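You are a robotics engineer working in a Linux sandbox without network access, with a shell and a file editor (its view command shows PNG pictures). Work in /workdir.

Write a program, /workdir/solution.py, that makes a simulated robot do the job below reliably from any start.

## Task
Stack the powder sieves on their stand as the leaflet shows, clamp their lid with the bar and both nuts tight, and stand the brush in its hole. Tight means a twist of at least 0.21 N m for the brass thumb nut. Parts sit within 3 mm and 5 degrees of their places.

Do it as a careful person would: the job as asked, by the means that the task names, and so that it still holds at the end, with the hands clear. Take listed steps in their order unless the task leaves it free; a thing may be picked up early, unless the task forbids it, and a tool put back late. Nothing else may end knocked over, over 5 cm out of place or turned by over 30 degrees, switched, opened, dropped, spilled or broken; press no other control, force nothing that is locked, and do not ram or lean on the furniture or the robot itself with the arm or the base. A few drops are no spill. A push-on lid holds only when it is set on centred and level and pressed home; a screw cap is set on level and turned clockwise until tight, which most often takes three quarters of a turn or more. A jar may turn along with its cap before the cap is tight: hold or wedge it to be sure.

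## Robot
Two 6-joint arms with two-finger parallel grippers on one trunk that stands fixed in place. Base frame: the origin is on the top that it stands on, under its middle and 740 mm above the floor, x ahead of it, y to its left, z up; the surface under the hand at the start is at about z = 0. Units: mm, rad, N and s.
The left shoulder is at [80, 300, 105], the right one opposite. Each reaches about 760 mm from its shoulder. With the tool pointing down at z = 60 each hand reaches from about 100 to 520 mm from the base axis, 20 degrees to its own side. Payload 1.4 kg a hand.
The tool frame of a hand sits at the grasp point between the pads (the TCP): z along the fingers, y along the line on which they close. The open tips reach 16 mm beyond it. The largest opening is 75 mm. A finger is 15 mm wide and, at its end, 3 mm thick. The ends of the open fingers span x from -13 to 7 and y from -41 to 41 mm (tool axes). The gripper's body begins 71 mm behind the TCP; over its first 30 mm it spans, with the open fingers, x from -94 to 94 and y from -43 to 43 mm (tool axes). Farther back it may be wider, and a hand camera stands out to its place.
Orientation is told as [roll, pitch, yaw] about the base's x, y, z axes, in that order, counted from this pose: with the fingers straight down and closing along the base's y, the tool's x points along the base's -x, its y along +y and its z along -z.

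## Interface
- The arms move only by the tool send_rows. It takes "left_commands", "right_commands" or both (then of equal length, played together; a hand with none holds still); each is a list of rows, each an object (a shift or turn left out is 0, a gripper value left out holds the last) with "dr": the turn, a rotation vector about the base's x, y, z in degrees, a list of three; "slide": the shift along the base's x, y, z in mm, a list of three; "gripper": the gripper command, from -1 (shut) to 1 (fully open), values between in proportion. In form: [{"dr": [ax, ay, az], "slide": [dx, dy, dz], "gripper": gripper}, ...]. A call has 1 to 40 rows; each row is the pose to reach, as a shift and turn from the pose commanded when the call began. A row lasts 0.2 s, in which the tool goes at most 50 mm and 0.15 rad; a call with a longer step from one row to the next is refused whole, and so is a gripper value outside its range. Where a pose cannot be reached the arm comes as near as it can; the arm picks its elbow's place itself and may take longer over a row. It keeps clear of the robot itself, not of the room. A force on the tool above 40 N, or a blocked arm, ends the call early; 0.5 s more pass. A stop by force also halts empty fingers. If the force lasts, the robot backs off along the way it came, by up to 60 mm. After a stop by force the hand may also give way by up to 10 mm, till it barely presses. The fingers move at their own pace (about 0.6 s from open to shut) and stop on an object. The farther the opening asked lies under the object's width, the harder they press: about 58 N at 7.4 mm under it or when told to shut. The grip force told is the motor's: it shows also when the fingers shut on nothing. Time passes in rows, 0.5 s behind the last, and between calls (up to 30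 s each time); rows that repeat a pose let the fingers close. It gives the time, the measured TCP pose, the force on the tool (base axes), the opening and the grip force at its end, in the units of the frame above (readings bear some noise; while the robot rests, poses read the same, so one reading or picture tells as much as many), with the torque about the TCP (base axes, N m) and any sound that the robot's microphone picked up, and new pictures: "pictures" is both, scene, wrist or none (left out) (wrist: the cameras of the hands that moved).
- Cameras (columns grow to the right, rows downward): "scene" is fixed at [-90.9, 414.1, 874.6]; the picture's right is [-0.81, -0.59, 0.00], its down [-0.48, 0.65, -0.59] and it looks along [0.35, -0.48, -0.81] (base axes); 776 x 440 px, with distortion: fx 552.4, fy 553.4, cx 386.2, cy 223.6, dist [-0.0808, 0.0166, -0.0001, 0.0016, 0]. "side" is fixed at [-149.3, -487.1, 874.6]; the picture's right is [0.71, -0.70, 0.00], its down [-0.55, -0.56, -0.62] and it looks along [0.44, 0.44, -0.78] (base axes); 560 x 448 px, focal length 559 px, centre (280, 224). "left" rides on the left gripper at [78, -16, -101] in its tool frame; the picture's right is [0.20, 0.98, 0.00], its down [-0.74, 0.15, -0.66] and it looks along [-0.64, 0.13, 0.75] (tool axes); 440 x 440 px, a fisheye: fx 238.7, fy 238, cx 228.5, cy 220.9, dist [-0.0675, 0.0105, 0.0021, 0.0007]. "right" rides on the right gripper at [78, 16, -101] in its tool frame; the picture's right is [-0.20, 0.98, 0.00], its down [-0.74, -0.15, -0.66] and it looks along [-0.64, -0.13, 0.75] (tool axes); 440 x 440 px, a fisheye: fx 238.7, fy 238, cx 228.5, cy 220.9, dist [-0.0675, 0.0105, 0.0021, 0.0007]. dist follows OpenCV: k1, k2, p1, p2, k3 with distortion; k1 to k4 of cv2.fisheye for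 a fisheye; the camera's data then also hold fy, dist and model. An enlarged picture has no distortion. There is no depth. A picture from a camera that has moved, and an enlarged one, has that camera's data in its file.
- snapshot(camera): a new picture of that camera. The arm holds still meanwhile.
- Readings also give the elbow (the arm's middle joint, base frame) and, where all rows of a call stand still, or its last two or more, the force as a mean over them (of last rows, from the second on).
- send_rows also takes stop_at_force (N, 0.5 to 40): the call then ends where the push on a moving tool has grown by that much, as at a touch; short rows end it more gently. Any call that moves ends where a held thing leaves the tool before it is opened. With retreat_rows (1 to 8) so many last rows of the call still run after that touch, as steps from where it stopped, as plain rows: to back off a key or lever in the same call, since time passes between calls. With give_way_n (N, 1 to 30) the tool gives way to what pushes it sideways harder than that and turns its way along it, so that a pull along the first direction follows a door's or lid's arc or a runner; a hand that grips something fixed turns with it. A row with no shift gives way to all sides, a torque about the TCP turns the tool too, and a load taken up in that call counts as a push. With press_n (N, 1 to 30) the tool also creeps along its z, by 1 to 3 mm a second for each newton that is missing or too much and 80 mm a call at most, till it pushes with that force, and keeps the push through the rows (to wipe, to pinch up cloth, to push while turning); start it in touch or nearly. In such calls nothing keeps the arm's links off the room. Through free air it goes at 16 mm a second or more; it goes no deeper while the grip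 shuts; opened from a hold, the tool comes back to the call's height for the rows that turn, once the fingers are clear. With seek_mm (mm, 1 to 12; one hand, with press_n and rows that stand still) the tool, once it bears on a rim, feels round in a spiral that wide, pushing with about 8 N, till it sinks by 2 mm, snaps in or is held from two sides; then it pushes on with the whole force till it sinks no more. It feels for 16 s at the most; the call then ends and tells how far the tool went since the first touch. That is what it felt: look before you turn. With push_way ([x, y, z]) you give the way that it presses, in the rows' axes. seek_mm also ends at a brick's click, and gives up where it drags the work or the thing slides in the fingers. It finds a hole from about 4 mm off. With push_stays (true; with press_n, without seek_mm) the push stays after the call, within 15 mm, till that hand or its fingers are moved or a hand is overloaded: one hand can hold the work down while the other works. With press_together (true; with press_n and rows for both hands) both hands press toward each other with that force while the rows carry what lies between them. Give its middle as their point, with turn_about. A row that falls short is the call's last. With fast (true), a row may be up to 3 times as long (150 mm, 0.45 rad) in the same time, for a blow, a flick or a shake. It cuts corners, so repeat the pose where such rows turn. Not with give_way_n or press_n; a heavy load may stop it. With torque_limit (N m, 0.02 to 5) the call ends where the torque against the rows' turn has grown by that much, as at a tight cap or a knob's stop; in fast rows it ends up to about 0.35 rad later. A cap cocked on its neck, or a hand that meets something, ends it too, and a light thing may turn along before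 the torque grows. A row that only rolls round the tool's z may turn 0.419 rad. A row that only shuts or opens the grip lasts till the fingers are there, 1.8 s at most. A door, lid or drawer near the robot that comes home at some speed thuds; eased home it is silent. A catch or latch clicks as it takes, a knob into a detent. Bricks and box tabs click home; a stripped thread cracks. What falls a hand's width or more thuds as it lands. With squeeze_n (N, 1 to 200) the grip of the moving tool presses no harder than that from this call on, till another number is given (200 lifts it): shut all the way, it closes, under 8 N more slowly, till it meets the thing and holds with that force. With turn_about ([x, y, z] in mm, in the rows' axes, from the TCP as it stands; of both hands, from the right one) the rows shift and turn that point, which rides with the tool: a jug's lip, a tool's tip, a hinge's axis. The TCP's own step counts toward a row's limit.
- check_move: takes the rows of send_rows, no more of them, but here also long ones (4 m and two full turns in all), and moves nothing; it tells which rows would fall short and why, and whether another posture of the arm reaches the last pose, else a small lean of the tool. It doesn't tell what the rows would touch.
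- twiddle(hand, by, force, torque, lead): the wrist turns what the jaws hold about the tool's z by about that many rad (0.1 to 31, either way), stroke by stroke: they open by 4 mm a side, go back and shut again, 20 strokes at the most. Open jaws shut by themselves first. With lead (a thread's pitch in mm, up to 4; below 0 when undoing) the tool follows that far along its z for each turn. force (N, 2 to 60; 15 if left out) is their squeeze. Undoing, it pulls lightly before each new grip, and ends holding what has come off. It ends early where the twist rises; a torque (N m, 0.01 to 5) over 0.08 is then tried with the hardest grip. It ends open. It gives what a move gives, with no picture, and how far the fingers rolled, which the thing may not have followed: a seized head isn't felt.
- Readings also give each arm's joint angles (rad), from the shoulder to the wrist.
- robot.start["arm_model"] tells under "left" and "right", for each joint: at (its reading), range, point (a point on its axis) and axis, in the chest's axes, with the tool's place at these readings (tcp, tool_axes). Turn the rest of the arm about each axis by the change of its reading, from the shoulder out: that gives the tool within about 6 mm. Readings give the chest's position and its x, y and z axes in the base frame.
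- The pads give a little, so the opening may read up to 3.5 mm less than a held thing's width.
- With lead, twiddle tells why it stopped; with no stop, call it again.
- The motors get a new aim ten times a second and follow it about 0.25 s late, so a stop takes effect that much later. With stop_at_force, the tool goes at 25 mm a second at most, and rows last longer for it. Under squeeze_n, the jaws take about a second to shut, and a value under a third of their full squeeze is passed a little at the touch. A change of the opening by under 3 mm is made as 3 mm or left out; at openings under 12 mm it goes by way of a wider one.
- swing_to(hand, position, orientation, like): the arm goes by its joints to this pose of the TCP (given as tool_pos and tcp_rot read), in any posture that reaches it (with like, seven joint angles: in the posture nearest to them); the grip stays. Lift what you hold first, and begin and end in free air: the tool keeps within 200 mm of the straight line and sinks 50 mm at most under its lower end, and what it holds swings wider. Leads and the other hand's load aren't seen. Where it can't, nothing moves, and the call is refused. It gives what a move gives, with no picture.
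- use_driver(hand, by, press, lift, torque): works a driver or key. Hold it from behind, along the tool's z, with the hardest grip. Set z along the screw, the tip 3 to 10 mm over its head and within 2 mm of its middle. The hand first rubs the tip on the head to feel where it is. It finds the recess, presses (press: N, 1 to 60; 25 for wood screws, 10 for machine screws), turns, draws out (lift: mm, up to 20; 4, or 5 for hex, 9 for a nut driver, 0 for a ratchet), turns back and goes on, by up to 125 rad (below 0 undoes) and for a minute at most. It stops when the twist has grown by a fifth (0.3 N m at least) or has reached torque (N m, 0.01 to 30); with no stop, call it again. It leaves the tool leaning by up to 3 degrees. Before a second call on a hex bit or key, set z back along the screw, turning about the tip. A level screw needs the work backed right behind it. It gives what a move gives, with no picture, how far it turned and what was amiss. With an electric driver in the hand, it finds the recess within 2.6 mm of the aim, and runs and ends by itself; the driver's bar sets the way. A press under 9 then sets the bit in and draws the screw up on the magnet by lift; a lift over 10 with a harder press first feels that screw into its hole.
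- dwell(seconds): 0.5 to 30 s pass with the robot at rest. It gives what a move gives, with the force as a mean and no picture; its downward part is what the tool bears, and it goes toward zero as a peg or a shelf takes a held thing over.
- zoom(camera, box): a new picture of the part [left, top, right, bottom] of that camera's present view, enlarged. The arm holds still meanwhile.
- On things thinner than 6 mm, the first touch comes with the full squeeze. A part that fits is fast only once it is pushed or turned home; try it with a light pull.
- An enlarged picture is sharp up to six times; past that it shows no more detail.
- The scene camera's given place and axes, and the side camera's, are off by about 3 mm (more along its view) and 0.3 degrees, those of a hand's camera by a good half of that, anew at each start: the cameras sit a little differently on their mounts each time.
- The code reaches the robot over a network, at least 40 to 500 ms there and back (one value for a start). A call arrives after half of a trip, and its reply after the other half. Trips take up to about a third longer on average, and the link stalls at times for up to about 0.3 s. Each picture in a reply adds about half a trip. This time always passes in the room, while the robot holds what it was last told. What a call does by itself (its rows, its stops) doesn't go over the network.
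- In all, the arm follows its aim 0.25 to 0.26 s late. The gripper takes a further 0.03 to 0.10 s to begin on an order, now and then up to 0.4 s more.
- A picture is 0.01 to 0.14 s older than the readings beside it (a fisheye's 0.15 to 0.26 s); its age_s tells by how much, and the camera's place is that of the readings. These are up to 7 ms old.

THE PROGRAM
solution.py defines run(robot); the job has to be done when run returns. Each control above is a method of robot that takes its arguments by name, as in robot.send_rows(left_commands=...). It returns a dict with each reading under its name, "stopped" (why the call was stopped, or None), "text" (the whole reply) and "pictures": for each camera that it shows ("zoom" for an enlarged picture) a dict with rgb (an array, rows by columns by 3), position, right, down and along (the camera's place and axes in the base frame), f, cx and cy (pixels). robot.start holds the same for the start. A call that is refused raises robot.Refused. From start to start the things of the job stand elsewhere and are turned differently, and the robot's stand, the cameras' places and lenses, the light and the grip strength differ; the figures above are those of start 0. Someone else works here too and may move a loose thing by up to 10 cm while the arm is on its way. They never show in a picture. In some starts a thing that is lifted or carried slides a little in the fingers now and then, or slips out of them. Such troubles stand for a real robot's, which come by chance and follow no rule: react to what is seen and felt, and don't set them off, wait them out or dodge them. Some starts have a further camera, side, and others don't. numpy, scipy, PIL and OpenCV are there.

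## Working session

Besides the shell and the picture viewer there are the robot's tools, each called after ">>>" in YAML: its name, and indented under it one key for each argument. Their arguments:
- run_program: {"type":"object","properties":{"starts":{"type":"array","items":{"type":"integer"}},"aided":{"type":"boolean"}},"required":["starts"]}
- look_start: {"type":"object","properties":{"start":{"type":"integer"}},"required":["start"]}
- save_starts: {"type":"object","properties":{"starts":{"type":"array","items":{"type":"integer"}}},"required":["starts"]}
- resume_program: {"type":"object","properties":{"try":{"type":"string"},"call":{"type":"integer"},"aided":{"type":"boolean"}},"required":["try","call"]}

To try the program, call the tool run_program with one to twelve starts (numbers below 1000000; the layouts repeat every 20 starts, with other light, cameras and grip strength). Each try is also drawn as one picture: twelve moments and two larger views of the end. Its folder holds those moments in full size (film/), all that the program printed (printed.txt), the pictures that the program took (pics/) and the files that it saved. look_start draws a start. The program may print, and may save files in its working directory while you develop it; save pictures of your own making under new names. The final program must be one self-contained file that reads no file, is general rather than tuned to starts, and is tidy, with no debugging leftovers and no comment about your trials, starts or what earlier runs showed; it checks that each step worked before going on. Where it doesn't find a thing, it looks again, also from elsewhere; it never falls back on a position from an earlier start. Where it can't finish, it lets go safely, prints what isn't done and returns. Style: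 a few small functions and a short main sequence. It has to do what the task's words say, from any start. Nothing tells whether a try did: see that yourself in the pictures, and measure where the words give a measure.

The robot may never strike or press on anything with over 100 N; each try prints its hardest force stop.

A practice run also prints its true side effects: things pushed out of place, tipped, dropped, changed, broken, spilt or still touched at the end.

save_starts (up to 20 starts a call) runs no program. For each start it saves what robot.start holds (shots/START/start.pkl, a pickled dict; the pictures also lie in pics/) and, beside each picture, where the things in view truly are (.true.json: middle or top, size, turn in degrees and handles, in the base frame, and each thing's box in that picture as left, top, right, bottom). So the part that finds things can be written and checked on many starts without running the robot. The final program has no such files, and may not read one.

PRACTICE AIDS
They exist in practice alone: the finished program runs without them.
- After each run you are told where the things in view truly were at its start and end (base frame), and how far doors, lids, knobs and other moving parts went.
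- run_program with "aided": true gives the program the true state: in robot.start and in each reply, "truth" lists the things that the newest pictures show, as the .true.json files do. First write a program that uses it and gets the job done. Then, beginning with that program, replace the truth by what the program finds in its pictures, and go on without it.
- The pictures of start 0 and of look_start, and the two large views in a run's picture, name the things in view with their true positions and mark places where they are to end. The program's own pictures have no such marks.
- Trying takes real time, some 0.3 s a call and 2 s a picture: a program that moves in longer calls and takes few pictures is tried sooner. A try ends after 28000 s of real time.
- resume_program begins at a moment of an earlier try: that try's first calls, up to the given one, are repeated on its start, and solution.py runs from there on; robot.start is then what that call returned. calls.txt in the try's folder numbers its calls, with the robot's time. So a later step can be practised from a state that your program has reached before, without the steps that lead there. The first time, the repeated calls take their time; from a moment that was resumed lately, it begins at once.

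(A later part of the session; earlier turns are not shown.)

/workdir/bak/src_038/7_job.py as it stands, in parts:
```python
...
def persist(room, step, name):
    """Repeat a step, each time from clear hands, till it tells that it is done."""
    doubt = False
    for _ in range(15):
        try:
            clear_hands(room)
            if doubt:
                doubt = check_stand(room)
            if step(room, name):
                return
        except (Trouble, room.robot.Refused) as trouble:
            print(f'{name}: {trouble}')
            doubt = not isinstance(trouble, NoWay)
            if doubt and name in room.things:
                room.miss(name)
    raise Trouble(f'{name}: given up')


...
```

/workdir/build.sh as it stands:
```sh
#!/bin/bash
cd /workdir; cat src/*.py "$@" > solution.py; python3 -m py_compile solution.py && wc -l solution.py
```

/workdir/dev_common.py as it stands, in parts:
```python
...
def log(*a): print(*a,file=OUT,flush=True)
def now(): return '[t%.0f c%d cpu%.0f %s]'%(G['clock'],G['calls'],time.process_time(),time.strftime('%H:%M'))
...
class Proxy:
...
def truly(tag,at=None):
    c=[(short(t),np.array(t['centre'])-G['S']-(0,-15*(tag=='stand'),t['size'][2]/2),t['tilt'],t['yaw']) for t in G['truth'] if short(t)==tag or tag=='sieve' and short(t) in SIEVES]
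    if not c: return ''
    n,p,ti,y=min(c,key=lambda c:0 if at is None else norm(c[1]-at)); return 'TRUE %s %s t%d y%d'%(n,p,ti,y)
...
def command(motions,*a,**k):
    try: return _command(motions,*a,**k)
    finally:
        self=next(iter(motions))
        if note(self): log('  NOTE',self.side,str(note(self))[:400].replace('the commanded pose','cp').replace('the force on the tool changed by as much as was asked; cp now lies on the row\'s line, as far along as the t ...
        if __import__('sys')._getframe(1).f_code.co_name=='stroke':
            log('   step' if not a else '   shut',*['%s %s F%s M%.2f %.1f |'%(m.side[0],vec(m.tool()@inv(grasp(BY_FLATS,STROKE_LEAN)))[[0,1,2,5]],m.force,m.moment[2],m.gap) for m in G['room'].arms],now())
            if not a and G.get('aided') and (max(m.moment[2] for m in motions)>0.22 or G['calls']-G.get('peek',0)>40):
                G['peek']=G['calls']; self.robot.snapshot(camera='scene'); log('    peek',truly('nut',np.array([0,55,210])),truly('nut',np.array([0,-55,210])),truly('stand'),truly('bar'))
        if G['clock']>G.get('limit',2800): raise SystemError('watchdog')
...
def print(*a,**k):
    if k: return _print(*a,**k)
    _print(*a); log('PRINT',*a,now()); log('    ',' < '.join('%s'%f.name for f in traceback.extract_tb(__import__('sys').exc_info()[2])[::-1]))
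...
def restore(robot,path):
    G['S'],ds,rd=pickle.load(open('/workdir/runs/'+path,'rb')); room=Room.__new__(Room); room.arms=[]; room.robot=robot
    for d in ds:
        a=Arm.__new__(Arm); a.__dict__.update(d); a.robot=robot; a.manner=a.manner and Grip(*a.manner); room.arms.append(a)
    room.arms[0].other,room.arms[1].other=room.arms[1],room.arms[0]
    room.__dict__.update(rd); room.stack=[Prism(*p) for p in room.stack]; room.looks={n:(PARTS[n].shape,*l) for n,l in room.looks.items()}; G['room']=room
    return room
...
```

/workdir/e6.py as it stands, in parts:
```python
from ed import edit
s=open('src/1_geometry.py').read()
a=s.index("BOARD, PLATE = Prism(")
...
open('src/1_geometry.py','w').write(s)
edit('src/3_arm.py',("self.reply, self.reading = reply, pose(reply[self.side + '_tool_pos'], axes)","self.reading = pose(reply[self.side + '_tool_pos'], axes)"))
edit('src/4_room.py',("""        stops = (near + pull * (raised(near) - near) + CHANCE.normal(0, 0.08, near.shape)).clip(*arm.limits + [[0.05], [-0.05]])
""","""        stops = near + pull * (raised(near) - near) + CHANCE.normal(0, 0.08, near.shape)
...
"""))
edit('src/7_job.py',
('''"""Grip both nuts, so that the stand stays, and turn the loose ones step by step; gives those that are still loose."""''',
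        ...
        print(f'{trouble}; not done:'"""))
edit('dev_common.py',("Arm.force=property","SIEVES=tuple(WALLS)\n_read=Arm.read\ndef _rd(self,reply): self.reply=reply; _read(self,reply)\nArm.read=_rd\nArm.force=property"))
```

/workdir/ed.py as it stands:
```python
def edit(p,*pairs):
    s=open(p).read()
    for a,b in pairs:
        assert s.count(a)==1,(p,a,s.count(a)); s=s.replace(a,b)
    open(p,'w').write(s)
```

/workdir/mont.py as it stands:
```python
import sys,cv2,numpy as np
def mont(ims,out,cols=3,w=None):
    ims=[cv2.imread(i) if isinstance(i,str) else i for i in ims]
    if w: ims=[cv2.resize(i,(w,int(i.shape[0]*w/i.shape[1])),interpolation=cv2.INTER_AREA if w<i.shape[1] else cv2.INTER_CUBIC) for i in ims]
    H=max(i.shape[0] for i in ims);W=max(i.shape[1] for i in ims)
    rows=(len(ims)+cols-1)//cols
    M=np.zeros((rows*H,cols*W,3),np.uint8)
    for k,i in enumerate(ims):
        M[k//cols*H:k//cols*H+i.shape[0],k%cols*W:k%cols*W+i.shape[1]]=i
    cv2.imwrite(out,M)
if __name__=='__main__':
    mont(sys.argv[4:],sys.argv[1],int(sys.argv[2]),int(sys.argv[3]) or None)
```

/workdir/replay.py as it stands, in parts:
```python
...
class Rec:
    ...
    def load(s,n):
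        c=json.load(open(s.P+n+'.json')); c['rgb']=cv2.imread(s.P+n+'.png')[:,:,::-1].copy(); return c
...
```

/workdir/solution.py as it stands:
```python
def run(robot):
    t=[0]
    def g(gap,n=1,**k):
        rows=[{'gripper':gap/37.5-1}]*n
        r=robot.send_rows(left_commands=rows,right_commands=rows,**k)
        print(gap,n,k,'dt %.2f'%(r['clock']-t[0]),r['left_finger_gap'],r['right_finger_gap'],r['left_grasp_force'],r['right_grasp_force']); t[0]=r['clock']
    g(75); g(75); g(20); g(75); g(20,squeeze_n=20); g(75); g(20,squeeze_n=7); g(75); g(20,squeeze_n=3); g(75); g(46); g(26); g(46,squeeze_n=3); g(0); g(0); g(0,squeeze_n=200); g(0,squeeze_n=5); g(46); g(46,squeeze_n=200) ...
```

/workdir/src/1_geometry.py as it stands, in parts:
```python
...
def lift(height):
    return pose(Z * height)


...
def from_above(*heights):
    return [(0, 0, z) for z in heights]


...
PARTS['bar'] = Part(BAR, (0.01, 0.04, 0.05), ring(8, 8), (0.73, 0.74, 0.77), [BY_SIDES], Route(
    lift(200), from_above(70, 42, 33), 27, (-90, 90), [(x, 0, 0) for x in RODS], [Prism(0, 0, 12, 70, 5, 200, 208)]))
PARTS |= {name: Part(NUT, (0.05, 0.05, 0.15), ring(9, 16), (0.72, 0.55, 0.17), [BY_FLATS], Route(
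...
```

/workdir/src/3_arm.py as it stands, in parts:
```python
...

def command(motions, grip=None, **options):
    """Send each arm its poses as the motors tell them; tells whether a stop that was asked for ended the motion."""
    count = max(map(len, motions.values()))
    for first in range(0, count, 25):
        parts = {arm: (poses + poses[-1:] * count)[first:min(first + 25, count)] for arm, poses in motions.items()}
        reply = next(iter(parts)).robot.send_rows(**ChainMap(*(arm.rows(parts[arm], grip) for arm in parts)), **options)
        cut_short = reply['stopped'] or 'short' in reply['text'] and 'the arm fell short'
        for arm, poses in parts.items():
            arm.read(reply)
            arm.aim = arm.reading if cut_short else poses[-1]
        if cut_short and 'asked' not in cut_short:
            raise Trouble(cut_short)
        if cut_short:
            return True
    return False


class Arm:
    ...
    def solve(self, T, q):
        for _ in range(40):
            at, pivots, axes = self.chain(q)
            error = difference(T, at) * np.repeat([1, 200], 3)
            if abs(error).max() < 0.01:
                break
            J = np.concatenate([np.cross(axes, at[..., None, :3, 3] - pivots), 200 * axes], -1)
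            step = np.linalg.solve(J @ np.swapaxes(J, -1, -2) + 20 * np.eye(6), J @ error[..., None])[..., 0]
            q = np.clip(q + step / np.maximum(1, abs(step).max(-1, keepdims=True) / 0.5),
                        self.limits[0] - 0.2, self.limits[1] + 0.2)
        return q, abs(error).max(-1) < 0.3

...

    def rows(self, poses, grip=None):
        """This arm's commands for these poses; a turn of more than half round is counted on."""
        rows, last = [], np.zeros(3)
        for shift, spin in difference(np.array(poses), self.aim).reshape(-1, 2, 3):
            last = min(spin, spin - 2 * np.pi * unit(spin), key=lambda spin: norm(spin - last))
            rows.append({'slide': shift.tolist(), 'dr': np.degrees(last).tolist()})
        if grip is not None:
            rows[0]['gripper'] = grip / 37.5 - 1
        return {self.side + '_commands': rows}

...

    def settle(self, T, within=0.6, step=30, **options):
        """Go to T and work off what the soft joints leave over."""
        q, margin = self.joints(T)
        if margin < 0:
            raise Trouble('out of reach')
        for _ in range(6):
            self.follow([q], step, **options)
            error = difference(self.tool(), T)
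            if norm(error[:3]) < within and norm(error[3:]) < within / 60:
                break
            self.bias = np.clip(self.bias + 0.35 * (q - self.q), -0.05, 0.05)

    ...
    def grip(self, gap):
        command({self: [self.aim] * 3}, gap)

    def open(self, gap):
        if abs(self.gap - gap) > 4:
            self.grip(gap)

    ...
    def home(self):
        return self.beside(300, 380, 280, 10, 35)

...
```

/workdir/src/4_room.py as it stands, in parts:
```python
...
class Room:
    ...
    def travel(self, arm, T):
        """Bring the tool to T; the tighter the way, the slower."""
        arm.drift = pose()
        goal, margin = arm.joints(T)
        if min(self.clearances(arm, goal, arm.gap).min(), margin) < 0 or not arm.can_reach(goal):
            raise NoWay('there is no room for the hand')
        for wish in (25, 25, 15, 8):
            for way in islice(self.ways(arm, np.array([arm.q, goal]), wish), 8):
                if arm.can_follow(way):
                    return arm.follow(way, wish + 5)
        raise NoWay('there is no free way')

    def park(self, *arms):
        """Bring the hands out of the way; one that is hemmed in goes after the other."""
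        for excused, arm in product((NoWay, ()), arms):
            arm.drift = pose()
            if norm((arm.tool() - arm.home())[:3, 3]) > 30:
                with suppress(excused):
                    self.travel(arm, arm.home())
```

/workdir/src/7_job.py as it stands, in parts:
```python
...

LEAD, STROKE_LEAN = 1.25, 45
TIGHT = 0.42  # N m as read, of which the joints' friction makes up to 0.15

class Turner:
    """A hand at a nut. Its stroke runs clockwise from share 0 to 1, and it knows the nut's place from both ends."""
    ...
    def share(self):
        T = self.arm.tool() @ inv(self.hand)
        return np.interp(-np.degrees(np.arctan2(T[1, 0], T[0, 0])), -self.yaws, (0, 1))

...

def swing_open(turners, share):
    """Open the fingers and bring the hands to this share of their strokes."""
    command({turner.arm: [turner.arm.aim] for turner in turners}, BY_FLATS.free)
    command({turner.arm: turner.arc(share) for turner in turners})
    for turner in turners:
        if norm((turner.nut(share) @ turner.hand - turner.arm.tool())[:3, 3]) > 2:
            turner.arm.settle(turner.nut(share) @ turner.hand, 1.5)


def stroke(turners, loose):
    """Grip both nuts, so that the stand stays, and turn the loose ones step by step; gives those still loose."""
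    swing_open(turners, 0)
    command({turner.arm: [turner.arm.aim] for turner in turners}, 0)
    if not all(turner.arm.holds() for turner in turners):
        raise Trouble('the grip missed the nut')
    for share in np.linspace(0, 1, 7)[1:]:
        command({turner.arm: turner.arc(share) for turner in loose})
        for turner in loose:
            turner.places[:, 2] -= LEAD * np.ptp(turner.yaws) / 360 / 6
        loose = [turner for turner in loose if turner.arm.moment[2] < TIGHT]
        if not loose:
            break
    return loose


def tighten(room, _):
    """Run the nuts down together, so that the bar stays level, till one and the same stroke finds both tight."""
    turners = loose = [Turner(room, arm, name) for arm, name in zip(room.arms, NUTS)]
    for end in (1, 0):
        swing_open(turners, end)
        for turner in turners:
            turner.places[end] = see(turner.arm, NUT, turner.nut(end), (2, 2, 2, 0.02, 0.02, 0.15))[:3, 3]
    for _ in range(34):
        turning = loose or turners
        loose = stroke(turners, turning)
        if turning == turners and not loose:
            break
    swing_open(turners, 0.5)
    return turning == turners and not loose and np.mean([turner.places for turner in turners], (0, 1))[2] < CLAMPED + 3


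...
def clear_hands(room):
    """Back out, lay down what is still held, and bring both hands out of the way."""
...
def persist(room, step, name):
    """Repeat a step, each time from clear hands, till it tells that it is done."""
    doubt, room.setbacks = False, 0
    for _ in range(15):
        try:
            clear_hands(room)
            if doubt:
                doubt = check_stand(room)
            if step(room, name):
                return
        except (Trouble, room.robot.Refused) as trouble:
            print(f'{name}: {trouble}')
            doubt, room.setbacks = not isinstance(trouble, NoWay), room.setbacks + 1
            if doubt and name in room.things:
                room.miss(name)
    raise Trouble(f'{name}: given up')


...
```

```bash
cd /workdir; python3 - <<'E'
from ed import edit
edit('src/3_arm.py',
("def command(motions, grip=None, **options):\n","def command(motions, gaps=(), **options):\n"),
("arm.rows(parts[arm], grip)","arm.rows(parts[arm], gaps)"),
('''    def rows(self, poses, grip=None):
        """This arm's commands for these poses; a turn of more than half round is counted on."""''',
'''    def rows(self, poses, gaps=()):
        """This arm's commands for these poses and openings; a turn of more than half round is counted on."""'''),
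('''        if grip is not None:
            rows[0]['gripper'] = grip / 37.5 - 1
''','''        for row, gap in zip(rows, gaps):
            row['gripper'] = gap / 37.5 - 1
'''),
("command({self: [self.aim] * 3}, gap)","command({self: [self.aim] * 3}, [gap])"),
('''    def settle(self, T,''','''    def catch_up(self):
        """In free air the tool is at its aim. Put right an aim that cut-off moves have left astray."""
        if norm(self.solve(self.aim, self.q)[0] - self.q) > 0.03:
            self.aim, self.bias = self.reading, np.zeros(6)

    def settle(self, T,'''))
edit('src/4_room.py',
('''                    self.travel(arm, arm.home())
''','''                    self.travel(arm, arm.home())
                    arm.catch_up()
'''))
edit('src/7_job.py',
('''LEAD, STROKE_LEAN = 1.25, 45
''','''LEAD, STROKE_LEAN, NEAR_GAPS = 1.25, 45, (35, 31.5, 28, 24.5)
'''),
('''def swing_open(turners, share):
    """Open the fingers and bring the hands to this share of their strokes."""
    command({turner.arm: [turner.arm.aim] for turner in turners}, BY_FLATS.free)
''','''def pinch(turners, *gaps):
    """Bring the fingers of both hands through these openings; small steps keep them from jolting the stack."""
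    command({turner.arm: [turner.arm.aim] * len(gaps) for turner in turners}, gaps)


def swing(turners, share):
    """Bring the open hands to this share of their strokes."""
'''),
('''    """Grip both nuts, so that the stand stays, and turn the loose ones step by step; gives those still loose."""
    swing_open(turners, 0)
    command({turner.arm: [turner.arm.aim] for turner in turners}, 0)
''','''    """Grip both nuts, so that the stand stays, and turn the loose ones step by step; gives those still loose.

    The arms would meet if the right hand got far ahead of the left.
    """
    left, right = turners
    swing(turners, 0)
    pinch(turners, *NEAR_GAPS, 0)
'''),
('''        if not loose:
            break
    return loose
''','''        if not loose or right.share() - left.share() > 0.4:
            break
    pinch(turners, *NEAR_GAPS[::-1], BY_FLATS.free)
    return loose
'''),
("        swing_open(turners, end)\n","        swing(turners, end)\n"),
("range(34)","range(40)"),
("    swing_open(turners, 0.5)\n","    swing(turners, 0.5)\n"))
edit('dev_common.py',("f_code.co_name=='stroke':","f_code.co_name in('stroke','pinch'):"))
E
grep -n "swing_open\|, grip)" src/*.py; ls runs/055_start73/pics | head -5; ls runs/055_start*/pics/000_side.json; grep "SAVED tight" runs/055_start*/log.txt; cat dev_x.py | head -20; ls dev_exp*.py; cat runs/055_start73/pics/000_scene.json | head -c 600
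```

```text
000_left.json
000_left.png
000_right.json
000_right.png
000_scene.json
runs/055_start100/pics/000_side.json
runs/055_start102/pics/000_side.json
runs/055_start103/pics/000_side.json
runs/055_start108/pics/000_side.json
runs/055_start72/pics/000_side.json
runs/055_start73/pics/000_side.json
runs/055_start74/pics/000_side.json
runs/055_start75/pics/000_side.json
runs/055_start76/pics/000_side.json
runs/055_start77/pics/000_side.json
runs/055_start78/pics/000_side.json
runs/055_start79/pics/000_side.json
runs/055_start100/log.txt:SAVED tightening_the_nuts [t1114 c888 cpu145 12:05]
runs/055_start102/log.txt:SAVED tightening_the_nuts [t1095 c884 cpu138 12:01]
runs/055_start103/log.txt:SAVED tightening_the_nuts [t1238 c998 cpu216 12:06]
runs/055_start108/log.txt:SAVED tightening_the_nuts [t1232 c951 cpu163 12:06]
runs/055_start72/log.txt:SAVED tightening_the_nuts [t1211 c1013 cpu141 12:04]
runs/055_start73/log.txt:SAVED tightening_the_nuts [t1035 c821 cpu133 12:02]
runs/055_start74/log.txt:SAVED tightening_the_nuts [t1397 c1010 cpu162 12:11]
runs/055_start75/log.txt:SAVED tightening_the_nuts [t994 c905 cpu136 12:02]
runs/055_start76/log.txt:SAVED tightening_the_nuts [t1354 c940 cpu151 12:09]
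runs/055_start77/log.txt:SAVED tightening_the_nuts [t1166 c863 cpu143 12:04]
runs/055_start78/log.txt:SAVED tightening_the_nuts [t1280 c859 cpu141 12:06]
runs/055_start79/log.txt:SAVED tightening_the_nuts [t996 c874 cpu114 11:58]
_inspect=inspect
def inspect(room,arm,part,T):
    View.search=_search
    v=[]; l=arm.look; arm.look=lambda *a:(v.append(l(*a)),v[-1])[1]
    try: r=_inspect(room,arm,part,T)
    finally: View.search=_s; del arm.look
    log('  inspect',tagof(part.shape),r[0][:3,3],'t%.0f'%tilt(r[0]),'%.2f'%r[1],(r[2][1]*100).astype(int),'%.1f'%r[2][2],truly(tagof(part.shape),r[0][:3,3]))
    log('  pic',keep(v[0],'insp'+tagof(part.shape),[(part.shape,r[0])]))
    return r
_command2=command
def command(motions,*a,**k):
    arm=next(iter(motions)); f=__import__('sys')._getframe
    if f(1).f_code.co_name=='stroke':
        def stroke(): return _command2(motions,*a,**k)
        return stroke()
    if arm.load in G.get('drops',()) and f(2).f_code.co_name=='travel' and len(motions[arm])>5:
        name=arm.load; G['drops'].remove(name); n=min(len(motions[arm]),int(G['rng'].integers(6,12)))
        rows=arm.rows(motions[arm][:n]); rows[arm.side+'_commands'][n-4]['gripper']=arm.manner.free/37.5-1
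        arm.read(arm.robot.send_rows(**rows)); arm.aim=arm.reading
        arm.robot.dwell(seconds=2); arm.robot.snapshot(camera='scene')
dev_exp.py
dev_exp_lidbar.py
{"position": [-70.8, -357.5, 878.0], "right": [0.7634, -0.6459, 0.0], "down": [-0.5352, -0.6326, -0.5599], "along": [0.3616, 0.4274, -0.8286], "f": 498.0, "cx": 386.2, "cy": 223.6, "fy": 498.9, "dist": [-0.0808, 0.0166, -0.0001, 0.0016, 0], "model": "radial", "age_s": 0.081}
```

```bash
cd /workdir; cat > dev_exp2.py <<'E'

import json
def shots(robot,tag):
    for cam in ('scene','side'):
        c=json.load(open('/workdir/runs/055_start73/pics/000_%s.json'%cam))
        d=np.array([280,75,115.])-c['position']; u=c['cx']+c['f']*(d@c['right'])/(d@c['along']); v=c['cy']+c['f']*(d@c['down'])/(d@c['along'])
        p=robot.zoom(camera=cam,box=[int(u-58),int(v-58),int(u+58),int(v+58)])['pictures']['zoom']
        cv2.imwrite('x_%s_%s.png'%(cam,tag),p['rgb'][:,:,::-1]); pickle.dump({k:x for k,x in p.items() if k!='rgb'},open('x_%s.pkl'%cam,'wb'))
    log('SHOT',tag,truly('lid'),truly('stand'),now())
def run(robot):
    global NEAR_GAPS
    robot=Proxy(robot); G['calls']=821; G['limit']=9999
    room=restore(robot,'055_start73/state_tightening_the_nuts.pkl'); room.setbacks=0; slow=NEAR_GAPS
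    clear_hands(room); shots(robot,'start')
    turners=[Turner(room,arm,name) for arm,name in zip(room.arms,NUTS)]
    for end in (1,0):
        swing(turners,end)
        for turner in turners: turner.places[end]=see(turner.arm,NUT,turner.nut(end),(2,2,2,0.02,0.02,0.15))[:3,3]
    shots(robot,'00_0')
    for k in range(1,13):
        m='ABBA'[k%4]; NEAR_GAPS=slow if m=='B' else ()
        pinch(turners,*NEAR_GAPS,0); pinch(turners,*NEAR_GAPS[::-1],46); swing(turners,0.15); swing(turners,0); shots(robot,'%02d_g%s'%(k,m))
    for k in range(13,29):
        m='ABBA'[k%4]; NEAR_GAPS=slow if m=='B' else ()
        stroke(turners,turners); swing(turners,0); shots(robot,'%02d_s%s'%(k,m))
    log('END',now())
E
./build.sh dev_common.py dev_exp2.py
```

```text
1575 solution.py
```

>>> resume_program:
  try: "055_start73"
  call: 821
  aided: true

```text
start 73: the program ran to its end; ended at 1525 s after 342 calls; force stops 0; side effects: none; picture: runs/057_start73/film.png
truly, at the start (base frame, mm): steel sieve pan middle [166.0, -113.0, 19.0], turned 39.0 degrees; white powder sieve middle [157.0, 56.0, 13.0], turned -148.0 degrees; blue powder sieve middle [331.0, -220.0, 25.0], turned -24.0 degrees; yellow powder sieve middle [317.0, 382.0, 23.0], turned -73.0 degrees; green powder sieve middle [439.0, 54.0, 25.0], turned 151.0 degrees; red powder sieve middle [205.0, 348.0, 25.0], turned -90.0 degrees; black powder sieve middle [340.0, 230.0, 25.0], turned -90.0 degrees; sieve lid middle [282.0, -93.0, 25.0], turned -55.0 degrees; clamp bar middle [420.0, 270.0, 28.0], turned -90.0 degrees; sieve brush middle [420.0, -208.0, 61.0], turned -90.0 degrees; brass thumb nut middle [363.0, -42.0, 20.0], turned -171.0 degrees; brass thumb nut middle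 [415.0, -27.0, 20.0], turned 141.0 degrees; cream work board middle [350.0, 60.0, 17.0], turned -90.0 degrees; sieve stand middle [280.0, 60.0, 117.0], turned -90.0 degrees; divider middle [315.0, -550.0, 34.0], turned 0.0 degrees; slotted block middle [315.0, -550.0, 10.0], turned 0.0 degrees
truly, at the end (base frame, mm): steel sieve pan middle [280.0, 76.0, 47.0], turned 22.0 degrees; white powder sieve middle [280.0, 75.0, 67.0], turned 167.0 degrees; blue powder sieve middle [280.0, 76.0, 87.0], turned 21.0 degrees; yellow powder sieve middle [280.0, 76.0, 107.0], turned -121.0 degrees; green powder sieve middle [280.0, 76.0, 127.0], turned -164.0 degrees; red powder sieve middle [279.0, 76.0, 147.0], turned -31.0 degrees; black powder sieve middle [278.0, 75.0, 167.0], turned -106.0 degrees; sieve lid middle [277.0, 75.0, 187.0], turned -41.0 degrees; clamp bar middle [280.0, 75.0, 205.0], turned -91.0 degrees; sieve brush middle [420.0, -208.0, 61.0], turned -90.0 degrees; brass thumb nut middle [279.0, 21.0, 218.0], turned 114.0 degrees; brass thumb nut middle [280.0, 131.0, 218.0], turned 114.0 degrees; sieve stand middle [279.0, 61.0, 117.0], turned -91.0 degrees; cream work board middle [350.0, 60.0, 17.0], turned -90.0 degrees; leaflet middle [630.0, 85.0, 133.0], turned -89.0 degrees
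```

```bash
cd /workdir; cp bak/solution_038.py solution.py; d=runs/057_start73; grep SHOT $d/log.txt | cut -c1-110; python3 mont.py v/m.png 3 440 $d/x_scene_start.png $d/x_scene_00_0.png $d/x_scene_28_*.png $d/x_side_start.png $d/x_side_00_0.png $d/x_side_28_*.png
```

```text
SHOT start TRUE lid [ -2.   1. 174.] t0 y-40 TRUE stand [ 0.   0.  11.5] t0 y-90 [t0 c823 cpu1 13:41]
SHOT 00_0 TRUE lid [ -2.   1. 174.] t0 y-40 TRUE stand [ 0.   0.  11.5] t0 y-90 [t1081 c864 cpu3 13:42]
SHOT 01_gB TRUE lid [ -2.   0. 174.] t0 y-40 TRUE stand [ 0.   0.  11.5] t0 y-90 [t1094 c873 cpu4 13:42]
SHOT 02_gB TRUE lid [ -2.   0. 174.] t0 y-40 TRUE stand [ 0.   0.  11.5] t0 y-90 [t1106 c883 cpu4 13:42]
SHOT 03_gA TRUE lid [ -2.   0. 174.] t0 y-40 TRUE stand [ 0.   0.  11.5] t0 y-90 [t1112 c889 cpu4 13:43]
SHOT 04_gA TRUE lid [ -2.   0. 174.] t0 y-40 TRUE stand [ 0.   0.  11.5] t0 y-90 [t1118 c895 cpu4 13:43]
SHOT 05_gB TRUE lid [ -2.   0. 174.] t0 y-40 TRUE stand [ 0.   0.  11.5] t0 y-90 [t1127 c901 cpu4 13:43]
SHOT 06_gB TRUE lid [ -2.   0. 174.] t0 y-40 TRUE stand [ 0.   0.  11.5] t0 y-90 [t1135 c907 cpu4 13:43]
SHOT 07_gA TRUE lid [ -2.   0. 174.] t0 y-40 TRUE stand [ 0.   0.  11.5] t0 y-90 [t1142 c913 cpu4 13:44]
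SHOT 08_gA TRUE lid [ -2.   0. 174.] t0 y-40 TRUE stand [ 0.   0.  11.5] t0 y-90 [t1148 c919 cpu4 13:44]
SHOT 09_gB TRUE lid [ -2.   0. 174.] t0 y-40 TRUE stand [ 0.   0.  11.5] t0 y-90 [t1156 c925 cpu5 13:44]
SHOT 10_gB TRUE lid [ -2.   0. 174.] t0 y-40 TRUE stand [ 0.   0.  11.5] t0 y-90 [t1164 c931 cpu5 13:45]
SHOT 11_gA TRUE lid [ -2.   0. 174.] t0 y-40 TRUE stand [ 0.   0.  11.5] t0 y-90 [t1172 c938 cpu5 13:45]
SHOT 12_gA TRUE lid [ -2.   0. 174.] t0 y-40 TRUE stand [ 0.   0.  11.5] t0 y-90 [t1178 c944 cpu5 13:45]
SHOT 13_sB TRUE lid [ -3.   0. 174.] t0 y-41 TRUE stand [-1.   0.  11.5] t0 y-91 [t1202 c959 cpu5 13:46]
SHOT 14_sB TRUE lid [ -3.   0. 174.] t0 y-41 TRUE stand [-1.   0.  11.5] t0 y-91 [t1225 c974 cpu5 13:47]
SHOT 15_sA TRUE lid [ -3.   0. 174.] t0 y-41 TRUE stand [-1.   0.  11.5] t0 y-91 [t1248 c990 cpu6 13:49]
SHOT 16_sA TRUE lid [ -3.   0. 174.] t0 y-41 TRUE stand [-1.   0.  11.5] t0 y-91 [t1270 c1004 cpu6 13:50]
SHOT 17_sB TRUE lid [ -3.   0. 174.] t0 y-41 TRUE stand [-1.   1.  11.5] t0 y-91 [t1291 c1017 cpu6 13:51]
SHOT 18_sB TRUE lid [ -3.   0. 174.] t0 y-41 TRUE stand [-1.   0.  11.5] t0 y-91 [t1314 c1031 cpu7 13:52]
SHOT 19_sA TRUE lid [ -3.   0. 174.] t0 y-41 TRUE stand [-1.   1.  11.5] t0 y-91 [t1334 c1044 cpu7 13:53]
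SHOT 20_sA TRUE lid [ -3.   0. 174.] t0 y-41 TRUE stand [-1.   1.  11.5] t0 y-91 [t1354 c1057 cpu7 13:54]
SHOT 21_sB TRUE lid [ -3.   0. 174.] t0 y-41 TRUE stand [-1.   1.  11.5] t0 y-91 [t1376 c1070 cpu7 13:55]
SHOT 22_sB TRUE lid [ -3.   0. 174.] t0 y-41 TRUE stand [-1.   1.  11.5] t0 y-91 [t1397 c1082 cpu8 13:56]
SHOT 23_sA TRUE lid [ -3.   0. 174.] t0 y-41 TRUE stand [-1.   1.  11.5] t0 y-91 [t1417 c1095 cpu8 13:57]
SHOT 24_sA TRUE lid [ -3.   0. 174.] t0 y-41 TRUE stand [-1.   1.  11.5] t0 y-91 [t1439 c1110 cpu8 13:58]
SHOT 25_sB TRUE lid [ -3.   0. 174.] t0 y-41 TRUE stand [-1.   1.  11.5] t0 y-91 [t1462 c1123 cpu9 14:00]
SHOT 26_sB TRUE lid [ -3.   0. 174.] t0 y-41 TRUE stand [-1.   1.  11.5] t0 y-91 [t1484 c1136 cpu9 14:01]
SHOT 27_sA TRUE lid [ -3.   0. 174.] t0 y-41 TRUE stand [-1.   1.  11.5] t0 y-91 [t1503 c1149 cpu9 14:02]
SHOT 28_sA TRUE lid [ -3.   0. 174.] t0 y-41 TRUE stand [-1.   1.  11.5] t0 y-91 [t1524 c1163 cpu9 14:03]
```

View /workdir/v/m.png

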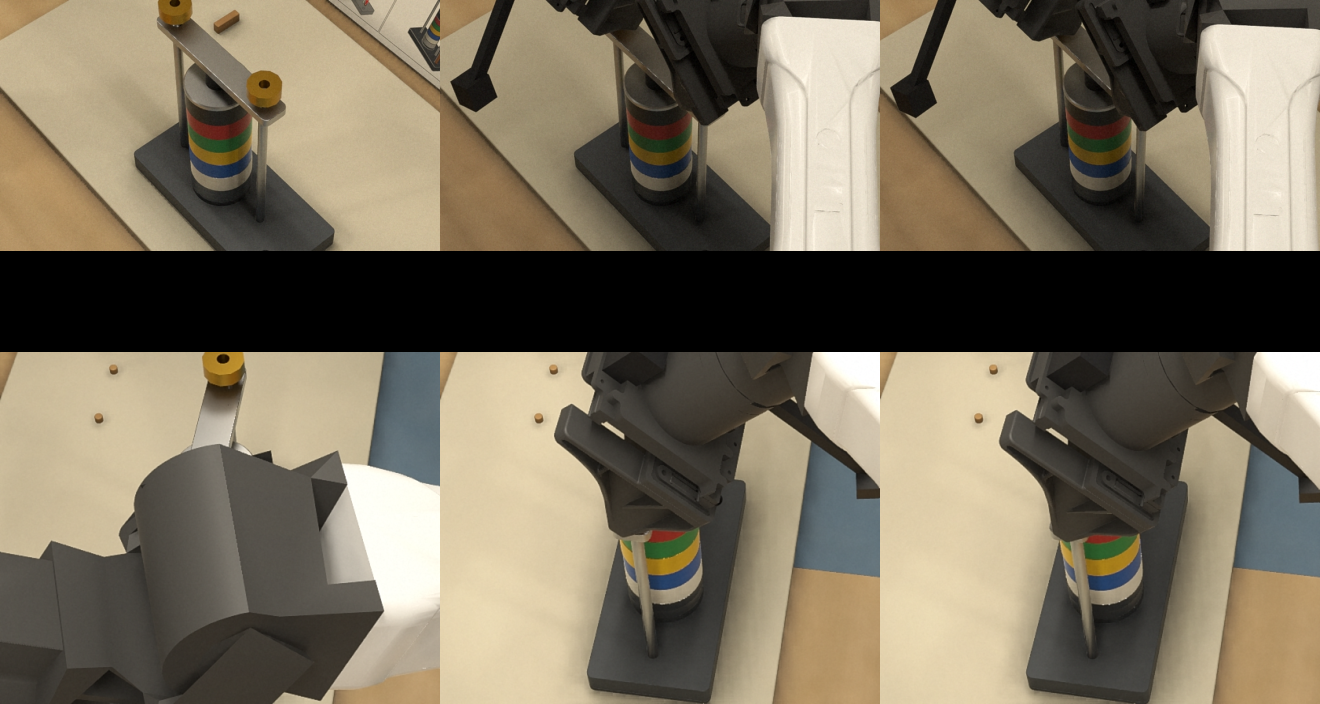

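```bash
cd /workdir; cat > t63.py <<'E'
import cv2,glob,numpy as np,pickle
d='runs/057_start73/'; fs=sorted(glob.glob(d+'x_scene_[0-9]*.png')); ims=[cv2.GaussianBlur(cv2.imread(f).astype(np.float32),(0,0),1) for f in fs]
k=ims[0].shape[1]/440; c=pickle.load(open(d+'x_scene.pkl','rb')); ppm=c['f']/np.linalg.norm(np.array(c['position'])-(280,75,180)); print(ims[0].shape,ppm)
def reg(a,b,box):
    x0,y0,x1,y1=(int(v*k) for v in box); s=np.zeros(2); ys,xs=np.mgrid[y0:y1,x0:x1].astype(np.float32)
    A=a[y0:y1,x0:x1]; gx,gy=(np.gradient(a,axis=i)[y0:y1,x0:x1].ravel() for i in (1,0))
    for _ in range(15):
        B=cv2.remap(b,xs+np.float32(s[0]),ys+np.float32(s[1]),cv2.INTER_CUBIC)
        s-=np.linalg.lstsq(np.c_[gx,gy,A.ravel(),np.ones(A.size)],(B-A).ravel(),rcond=None)[0][:2]
    return s/ppm
np.set_printoptions(precision=2,suppress=True)
R={}
last=None
for f,b in zip(fs,ims):
    top=reg(ims[0],b,(180,85,225,135)); low=reg(ims[0],b,(183,160,240,205)); rel=top-low
    if last is not None: R.setdefault(f[-6:-4],[]).append(np.linalg.norm(rel-last))
    last=rel; print(f[-9:-4],top,low,rel)
for m,v in R.items(): print(m,np.sqrt(np.mean(np.square(v))).round(3),np.round(v,2))
E
python3 t63.py
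```

```text
(443, 776, 3) 2.1249187310239677
_00_0 [0. 0.] [0. 0.] [0. 0.]
01_gB [0.01 0.05] [ 0.02 -0.01] [-0.01  0.06]
02_gB [0.03 0.12] [-0. -0.] [0.03 0.12]
03_gA [0.01 0.31] [-0.01 -0.  ] [0.02 0.31]
04_gA [0.03 0.33] [-0.01 -0.  ] [0.03 0.33]
05_gB [0.03 0.43] [-0.01 -0.  ] [0.04 0.43]
06_gB [0.01 0.51] [-0.02 -0.01] [0.03 0.51]
07_gA [0.   0.61] [-0.02 -0.01] [0.03 0.62]
08_gA [0.02 0.63] [-0.02 -0.01] [0.04 0.64]
09_gB [0.01 0.71] [-0.02  0.02] [0.03 0.7 ]
10_gB [0.02 0.73] [0.   0.02] [0.02 0.71]
11_gA [0.01 0.8 ] [-0.    0.01] [0.01 0.78]
12_gA [0.02 0.77] [-0.01  0.02] [0.02 0.75]
13_sB [-0.58  0.95] [-0.73  0.1 ] [0.14 0.85]
14_sB [-0.61  0.97] [-0.74  0.07] [0.13 0.9 ]
15_sA [-0.57  0.93] [-0.71  0.02] [0.14 0.91]
16_sA [-0.58  0.92] [-0.71  0.  ] [0.12 0.92]
17_sB [-0.54  0.91] [-0.67  0.  ] [0.14 0.91]
18_sB [-0.52  0.93] [-0.68 -0.01] [0.16 0.94]
19_sA [-0.52  0.88] [-0.66 -0.05] [0.14 0.92]
20_sA [-0.51  0.84] [-0.62 -0.02] [0.12 0.86]
21_sB [-0.51  0.86] [-0.64 -0.06] [0.12 0.92]
22_sB [-0.51  0.83] [-0.62 -0.06] [0.11 0.89]
23_sA [-0.49  0.79] [-0.61 -0.08] [0.12 0.87]
24_sA [-0.48  0.73] [-0.6  -0.15] [0.13 0.88]
25_sB [-0.46  0.72] [-0.58 -0.17] [0.13 0.89]
26_sB [-0.45  0.66] [-0.6  -0.19] [0.15 0.86]
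27_sA [-0.38  0.59] [-0.55 -0.23] [0.17 0.82]
28_sA [-0.38  0.58] [-0.54 -0.23] [0.16 0.82]
gB 0.071 [0.06 0.08 0.1  0.08 0.06 0.02]
gA 0.095 [0.19 0.03 0.1  0.02 0.07 0.04]
sB 0.067 [0.16 0.04 0.02 0.04 0.06 0.03 0.01 0.04]
sA 0.032 [0.02 0.02 0.03 0.07 0.02 0.01 0.04 0.01]
```

```bash
cd /workdir; for s in 73 74 100 108 102 77; do echo == $s; sed -n '/SAVED bar/,/DONE bar/p' runs/055_start$s/log.txt | grep "fused\|NOTE" | tail -3 | cut -c1-140; done; echo; sed -n '/SAVED lid/,/DONE lid/p' runs/055_start73/log.txt | grep "fused\|NOTE\|let go" | cut -c1-140;  sed -n '/SAVED lid/,/DONE lid/p' runs/055_start74/log.txt | grep "fused\|NOTE\|let go" | cut -c1-140
```

```text
== 73
  fused [  0.3   1.6 233.3   0.   -0.5 -90. ] TRUE bar [  0.   2. 235.] t1 y-90 F [-3.6  1.  -4.9]
  fused [  0.4   0.8 226.7   0.1   0.4 -90.1] TRUE bar [  1.   1. 229.] t0 y-90 F [-0.7  0.4 -3.7]
  fused [ -0.   -1.  200.1   0.5  -0.5 -90. ] TRUE bar [  0.  -1. 201.] t1 y-90 F [ 2.8 -0.5  4.2]
== 74
  fused [ -0.8  -0.  232.7  -0.   -0.2 -90. ] TRUE bar [ -1.   0. 235.] t1 y-90 F [ 1.  -0.2  0.3]
  fused [ -0.2  -0.2 225.9  -0.1  -0.4 -90.1] TRUE bar [  0.   0. 228.] t1 y-90 F [ 4.2 -4.3  3.5]
  fused [  0.5  -0.7 198.3   0.   -0.4 -89.9] TRUE bar [  1.   0. 200.] t0 y-90 F [ 3.5 -4.1  2.4]
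== 100
  fused [ -0.3   0.8 234.   -0.1  -0.1 -90.3] TRUE bar [  0.   1. 235.] t1 y-90 F [ 0.7 -1.2 -0.4]
  fused [  0.3  -0.5 226.7  -0.2  -0.1 -90.1] TRUE bar [  0.   1. 228.] t1 y-90 F [ 0.   1.1 -3.5]
  fused [  0.4  -0.3 199.2  -0.2  -0.9 -90. ] TRUE bar [  1.   0. 201.] t1 y-90 F [ 2.3 -4.   4.3]
== 108
  fused [ -0.2  -1.5 232.8  -0.4   0.1 -90.2] TRUE bar [  1.  -1. 234.] t0 y90 F [ 2.4 -0.8  2. ]
  fused [ -0.8  -0.4 226.7  -0.1   0.2 -90.2] TRUE bar [  0.   0. 228.] t1 y90 F [ 3.3 -1.4  3.6]
  fused [  0.4  -0.1 198.2   0.    0.2 -89.9] TRUE bar [  1.   0. 200.] t1 y90 F [ 2.6 -2.   2.2]
== 102
  fused [  0.5  -1.3 233.2  -0.1   0.2 -90.1] TRUE bar [  1.  -1. 235.] t0 y-90 F [-3.2  1.3 -4.2]
  fused [  0.6  -0.3 228.5  -0.2  -0.5 -90. ] TRUE bar [  1.   0. 230.] t0 y-90 F [-2.6  1.9 -4.2]
  fused [ -0.   -0.5 198.3   0.2  -0.3 -89.9] TRUE bar [  0.   0. 200.] t1 y-90 F [ 3.5 -2.9  2.6]
== 77
  fused [ -0.5   0.8 230.9  -0.1  -0.3 -90.5] TRUE bar [  0.   1. 233.] t1 y-90 F [ 2.2 -1.   1.9]
  fused [  0.5   0.1 228.3   0.2  -0.6 -89.9] TRUE bar [  1.   0. 231.] t1 y-90 F [-1.7  1.  -1.7]
  fused [ -1.    0.1 197.9   0.1   0.4 -90. ] TRUE bar [ -1.   0. 200.] t1 y-90 F [ 2.4 -2.2  3.8]

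  fused [ -1.7   1.8 198.2   0.6  -0.6  45.3] TRUE lid [ -1.   2. 197.] t0 y-40 F [-4.  -6.5 -6.1]
  fused [  0.9   1.9 182.8  -0.   -0.3  45. ] TRUE lid [  1.   2. 184.] t0 y-40 F [-1.5 -3.  -3.6]
  fused [ -0.3  -0.2 182.3  -0.2  -0.2  45.1] TRUE lid [  0.   0. 184.] t0 y-40 F [1.9 5.4 1.6]
  fused [  2.    0.8 172.6   0.1  -0.   44.9] TRUE lid [  2.   1. 174.] t0 y-40 F [2.7 4.2 2.5]
  fused [ -0.8   0.4 175.6   0.   -0.1  45.1] TRUE lid [ -1.   1. 177.] t0 y-40 F [-2.8 -6.4 -5.4]
  let go [t774 c607 cpu100 11:53]
  fused [ -0.6   1.1 195.9  -0.    0.3  15.3] TRUE lid [  0.   1. 197.] t0 y-90 F [-0.8 -2.9 -4.2]
  fused [ -0.4  -0.7 182.3  -0.1   0.   15. ] TRUE lid [  0.  -1. 183.] t0 y-90 F [1.3 3.  2.8]
  fused [  1.    0.5 172.8   0.1  -0.2  15.1] TRUE lid [  1.   1. 174.] t1 y-90 F [1.8 2.  2.5]
  let go [t1118 c794 cpu130 12:02]
```

```bash
cd /workdir; cp bak/src_038/3_arm.py bak/src_038/7_job.py src/; python3 - <<'E'
from ed import edit
edit('src/3_arm.py',
('''    def settle(self, T,''','''    def catch_up(self):
        """In free air the tool is at its aim; put right an aim that cut-off moves have left astray."""
        if norm(self.solve(self.aim, self.q)[0] - self.q) > 0.035:
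            self.aim, self.bias = self.reading, np.zeros(6)

    def settle(self, T,'''))
edit('src/4_room.py',
('''                    self.travel(arm, arm.home())
                    arm.catch_up()
''','''                    self.travel(arm, arm.home())
'''),
('''        """Bring the tool to T; the tighter the way, the slower."""
''','''        """Bring the tool to T; the tighter the way, the slower."""
        arm.catch_up()
'''))
edit('src/7_job.py',
('''    """Grip both nuts, so that the stand stays, and turn the loose ones step by step; gives those still loose."""
''','''    """Grip both nuts, so that the stand stays, and turn the loose ones step by step; gives those still loose.

    The arms would meet if the right hand got far ahead of the left.
    """
    left, right = turners
'''),
('''        if not loose:
            break
    return loose
''','''        if not loose or right.share() - left.share() > 0.4:
            break
    return loose
'''),
("range(34)","range(42)"),
("    doubt = False\n","    doubt, room.setbacks = False, 0\n"),
("            doubt = not isinstance(trouble, NoWay)\n","            doubt, room.setbacks = not isinstance(trouble, NoWay), room.setbacks + 1\n"))
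edit('src/1_geometry.py',
("lift(200), from_above(70, 42, 33), 27, (-90, 90)","lift(203), from_above(67, 39, 30), 24, (-90, 90)"))
edit('dev_common.py',("f_code.co_name in('stroke','pinch'):","f_code.co_name=='stroke':"))
E
./build.sh; diff bak/solution_038.py solution.py; awk 'length>120{print FNR": "length}' solution.py; python3 -m pyflakes solution.py 2>&1 | head; for s in 100 102 108 73 74 75 76 77 78 79; do echo -n "$(grep -c '   shut' runs/055_start$s/log.txt) "; done
```

```text
1423 solution.py
262c262
<     lift(200), from_above(70, 42, 33), 27, (-90, 90), [(x, 0, 0) for x in RODS], [Prism(0, 0, 12, 70, 5, 200, 208)]))
---
>     lift(203), from_above(67, 39, 30), 24, (-90, 90), [(x, 0, 0) for x in RODS], [Prism(0, 0, 12, 70, 5, 200, 208)]))
312,314c312,315
<         """Whether a part at T shows well enough to be told: most of it, and a flat one not edge-on."""
<         points = spread(T, shape.points[::len(shape.points) // 12])
<         return (self.shows(points).mean(-1) > 0.75) & ((abs(self.facing(T)) > 0.3) | (shape is BRUSH))
---
>         """Whether a part at T shows well enough to be told: most of it, no flat one edge-on, and a sieve's wall."""
>         points, facing = spread(T, shape.points[::len(shape.points) // 12]), abs(self.facing(T))
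>         least, most = {BRUSH: (0, 1), SIEVE: (0.3, 0.985)}.get(shape, (0.3, 1))
>         return (self.shows(points).mean(-1) > 0.75) & (least <= facing) & (facing <= most)
599a601,605
>     def catch_up(self):
>         """In free air the tool is at its aim; put right an aim that cut-off moves have left astray."""
>         if norm(self.solve(self.aim, self.q)[0] - self.q) > 0.035:
>             self.aim, self.bias = self.reading, np.zeros(6)
> 
700c706
<         self.stand, self.stack, self.last_seen = pose(), [], None
---
>         self.stand, self.stack, self.last_seen, self.setbacks = pose(), [], None, 0
769a776
>         arm.catch_up()
862c869
<     return seen & (norm(rays, axis=-1) < 460) & (steep > 0.6) & ((steep < 0.9) | (room.last_seen is None))
---
>     return seen & (norm(rays, axis=-1) < 460) & (steep > 0.6) & (steep < (0.98 if room.last_seen is None else 0.9))
948,950c955,960
<     shape, slack, guesses = part.shape, (5, 5, 5, *part.sway), [T]
<     if room.last_seen is not None and FALLS[shape].tilts:
<         guesses += [pose(shape.footing(T)) @ rest for rest in rests(shape, True)]
---
>     shape, slack, guesses, middle = part.shape, (5, 5, 5, *part.sway), [T], part.shape.points.mean(0)
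>     if shape is not BAR:
>         frames = supports(room, T[None, :3, 3] * (1, 1, 0))
>         guesses += [pose(apply(T, middle), frame[:3, :3]) @ pose(-middle) for frame in frames]
>         if room.last_seen is not None:
>             guesses += [pose(shape.footing(T)) @ rest for rest in rests(shape, True)]
989c999,1002
<     """Look over the table, first near where a part went missing, till all loose parts are found."""
---
>     """Look over the table, first near where a part went missing, till all loose parts are found.
> 
>     If one is not, it may have been taken for another of its kind, so these are all forgotten.
>     """
1004,1005c1017,1020
<     if room.lost():
<         raise Trouble('not found: ' + ', '.join(room.lost()))
---
>     if lost := room.lost():
>         kinds = [PARTS[name].shape for name in lost]
>         room.things = {name: T for name, T in room.things.items() if PARTS[name].shape not in kinds}
>         raise Trouble('not found: ' + ', '.join(lost))
1055c1070
<     """An arm and grasp that suit the part at T, and if it is to go onward, its route too."""
---
>     """An arm and grasp that suit the part at T, and if it is to go onward, its route too. Setbacks vary the choice."""
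1065c1080
<                 options.append((merit, Plan(arm, grip, lean, start, goal)))
---
>                 options.append((CHANCE.normal(merit, 0.5 * room.setbacks), Plan(arm, grip, lean, start, goal)))
1307c1322,1326
<     """Grip both nuts, so that the stand stays, and turn the loose ones step by step; gives those still loose."""
---
>     """Grip both nuts, so that the stand stays, and turn the loose ones step by step; gives those still loose.
> 
>     The arms would meet if the right hand got far ahead of the left.
>     """
>     left, right = turners
1317c1336
<         if not loose:
---
>         if not loose or right.share() - left.share() > 0.4:
1329c1348
<     for _ in range(34):
---
>     for _ in range(42):
1375c1394
<     doubt = False
---
>     doubt, room.setbacks = False, 0
1385c1404
<             doubt = not isinstance(trouble, NoWay)
---
>             doubt, room.setbacks = not isinstance(trouble, NoWay), room.setbacks + 1
python3.13: No module named pyflakes
25 25 30 21 25 25 25 25 25 25 
```

```bash
cd /workdir; sed -i 's/lift(203), from_above(67, 39, 30), 24,/lift(202), from_above(68, 40, 31), 25,/' src/1_geometry.py; ./build.sh; cp solution.py bak/solution_058.py; rm -rf bak/src_058; cp -r src bak/src_058; grep -n "lift(202)" solution.py | cut -c1-60
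```

```text
1423 solution.py
262:    lift(202), from_above(68, 40, 31), 25, (-90, 90), [(
```

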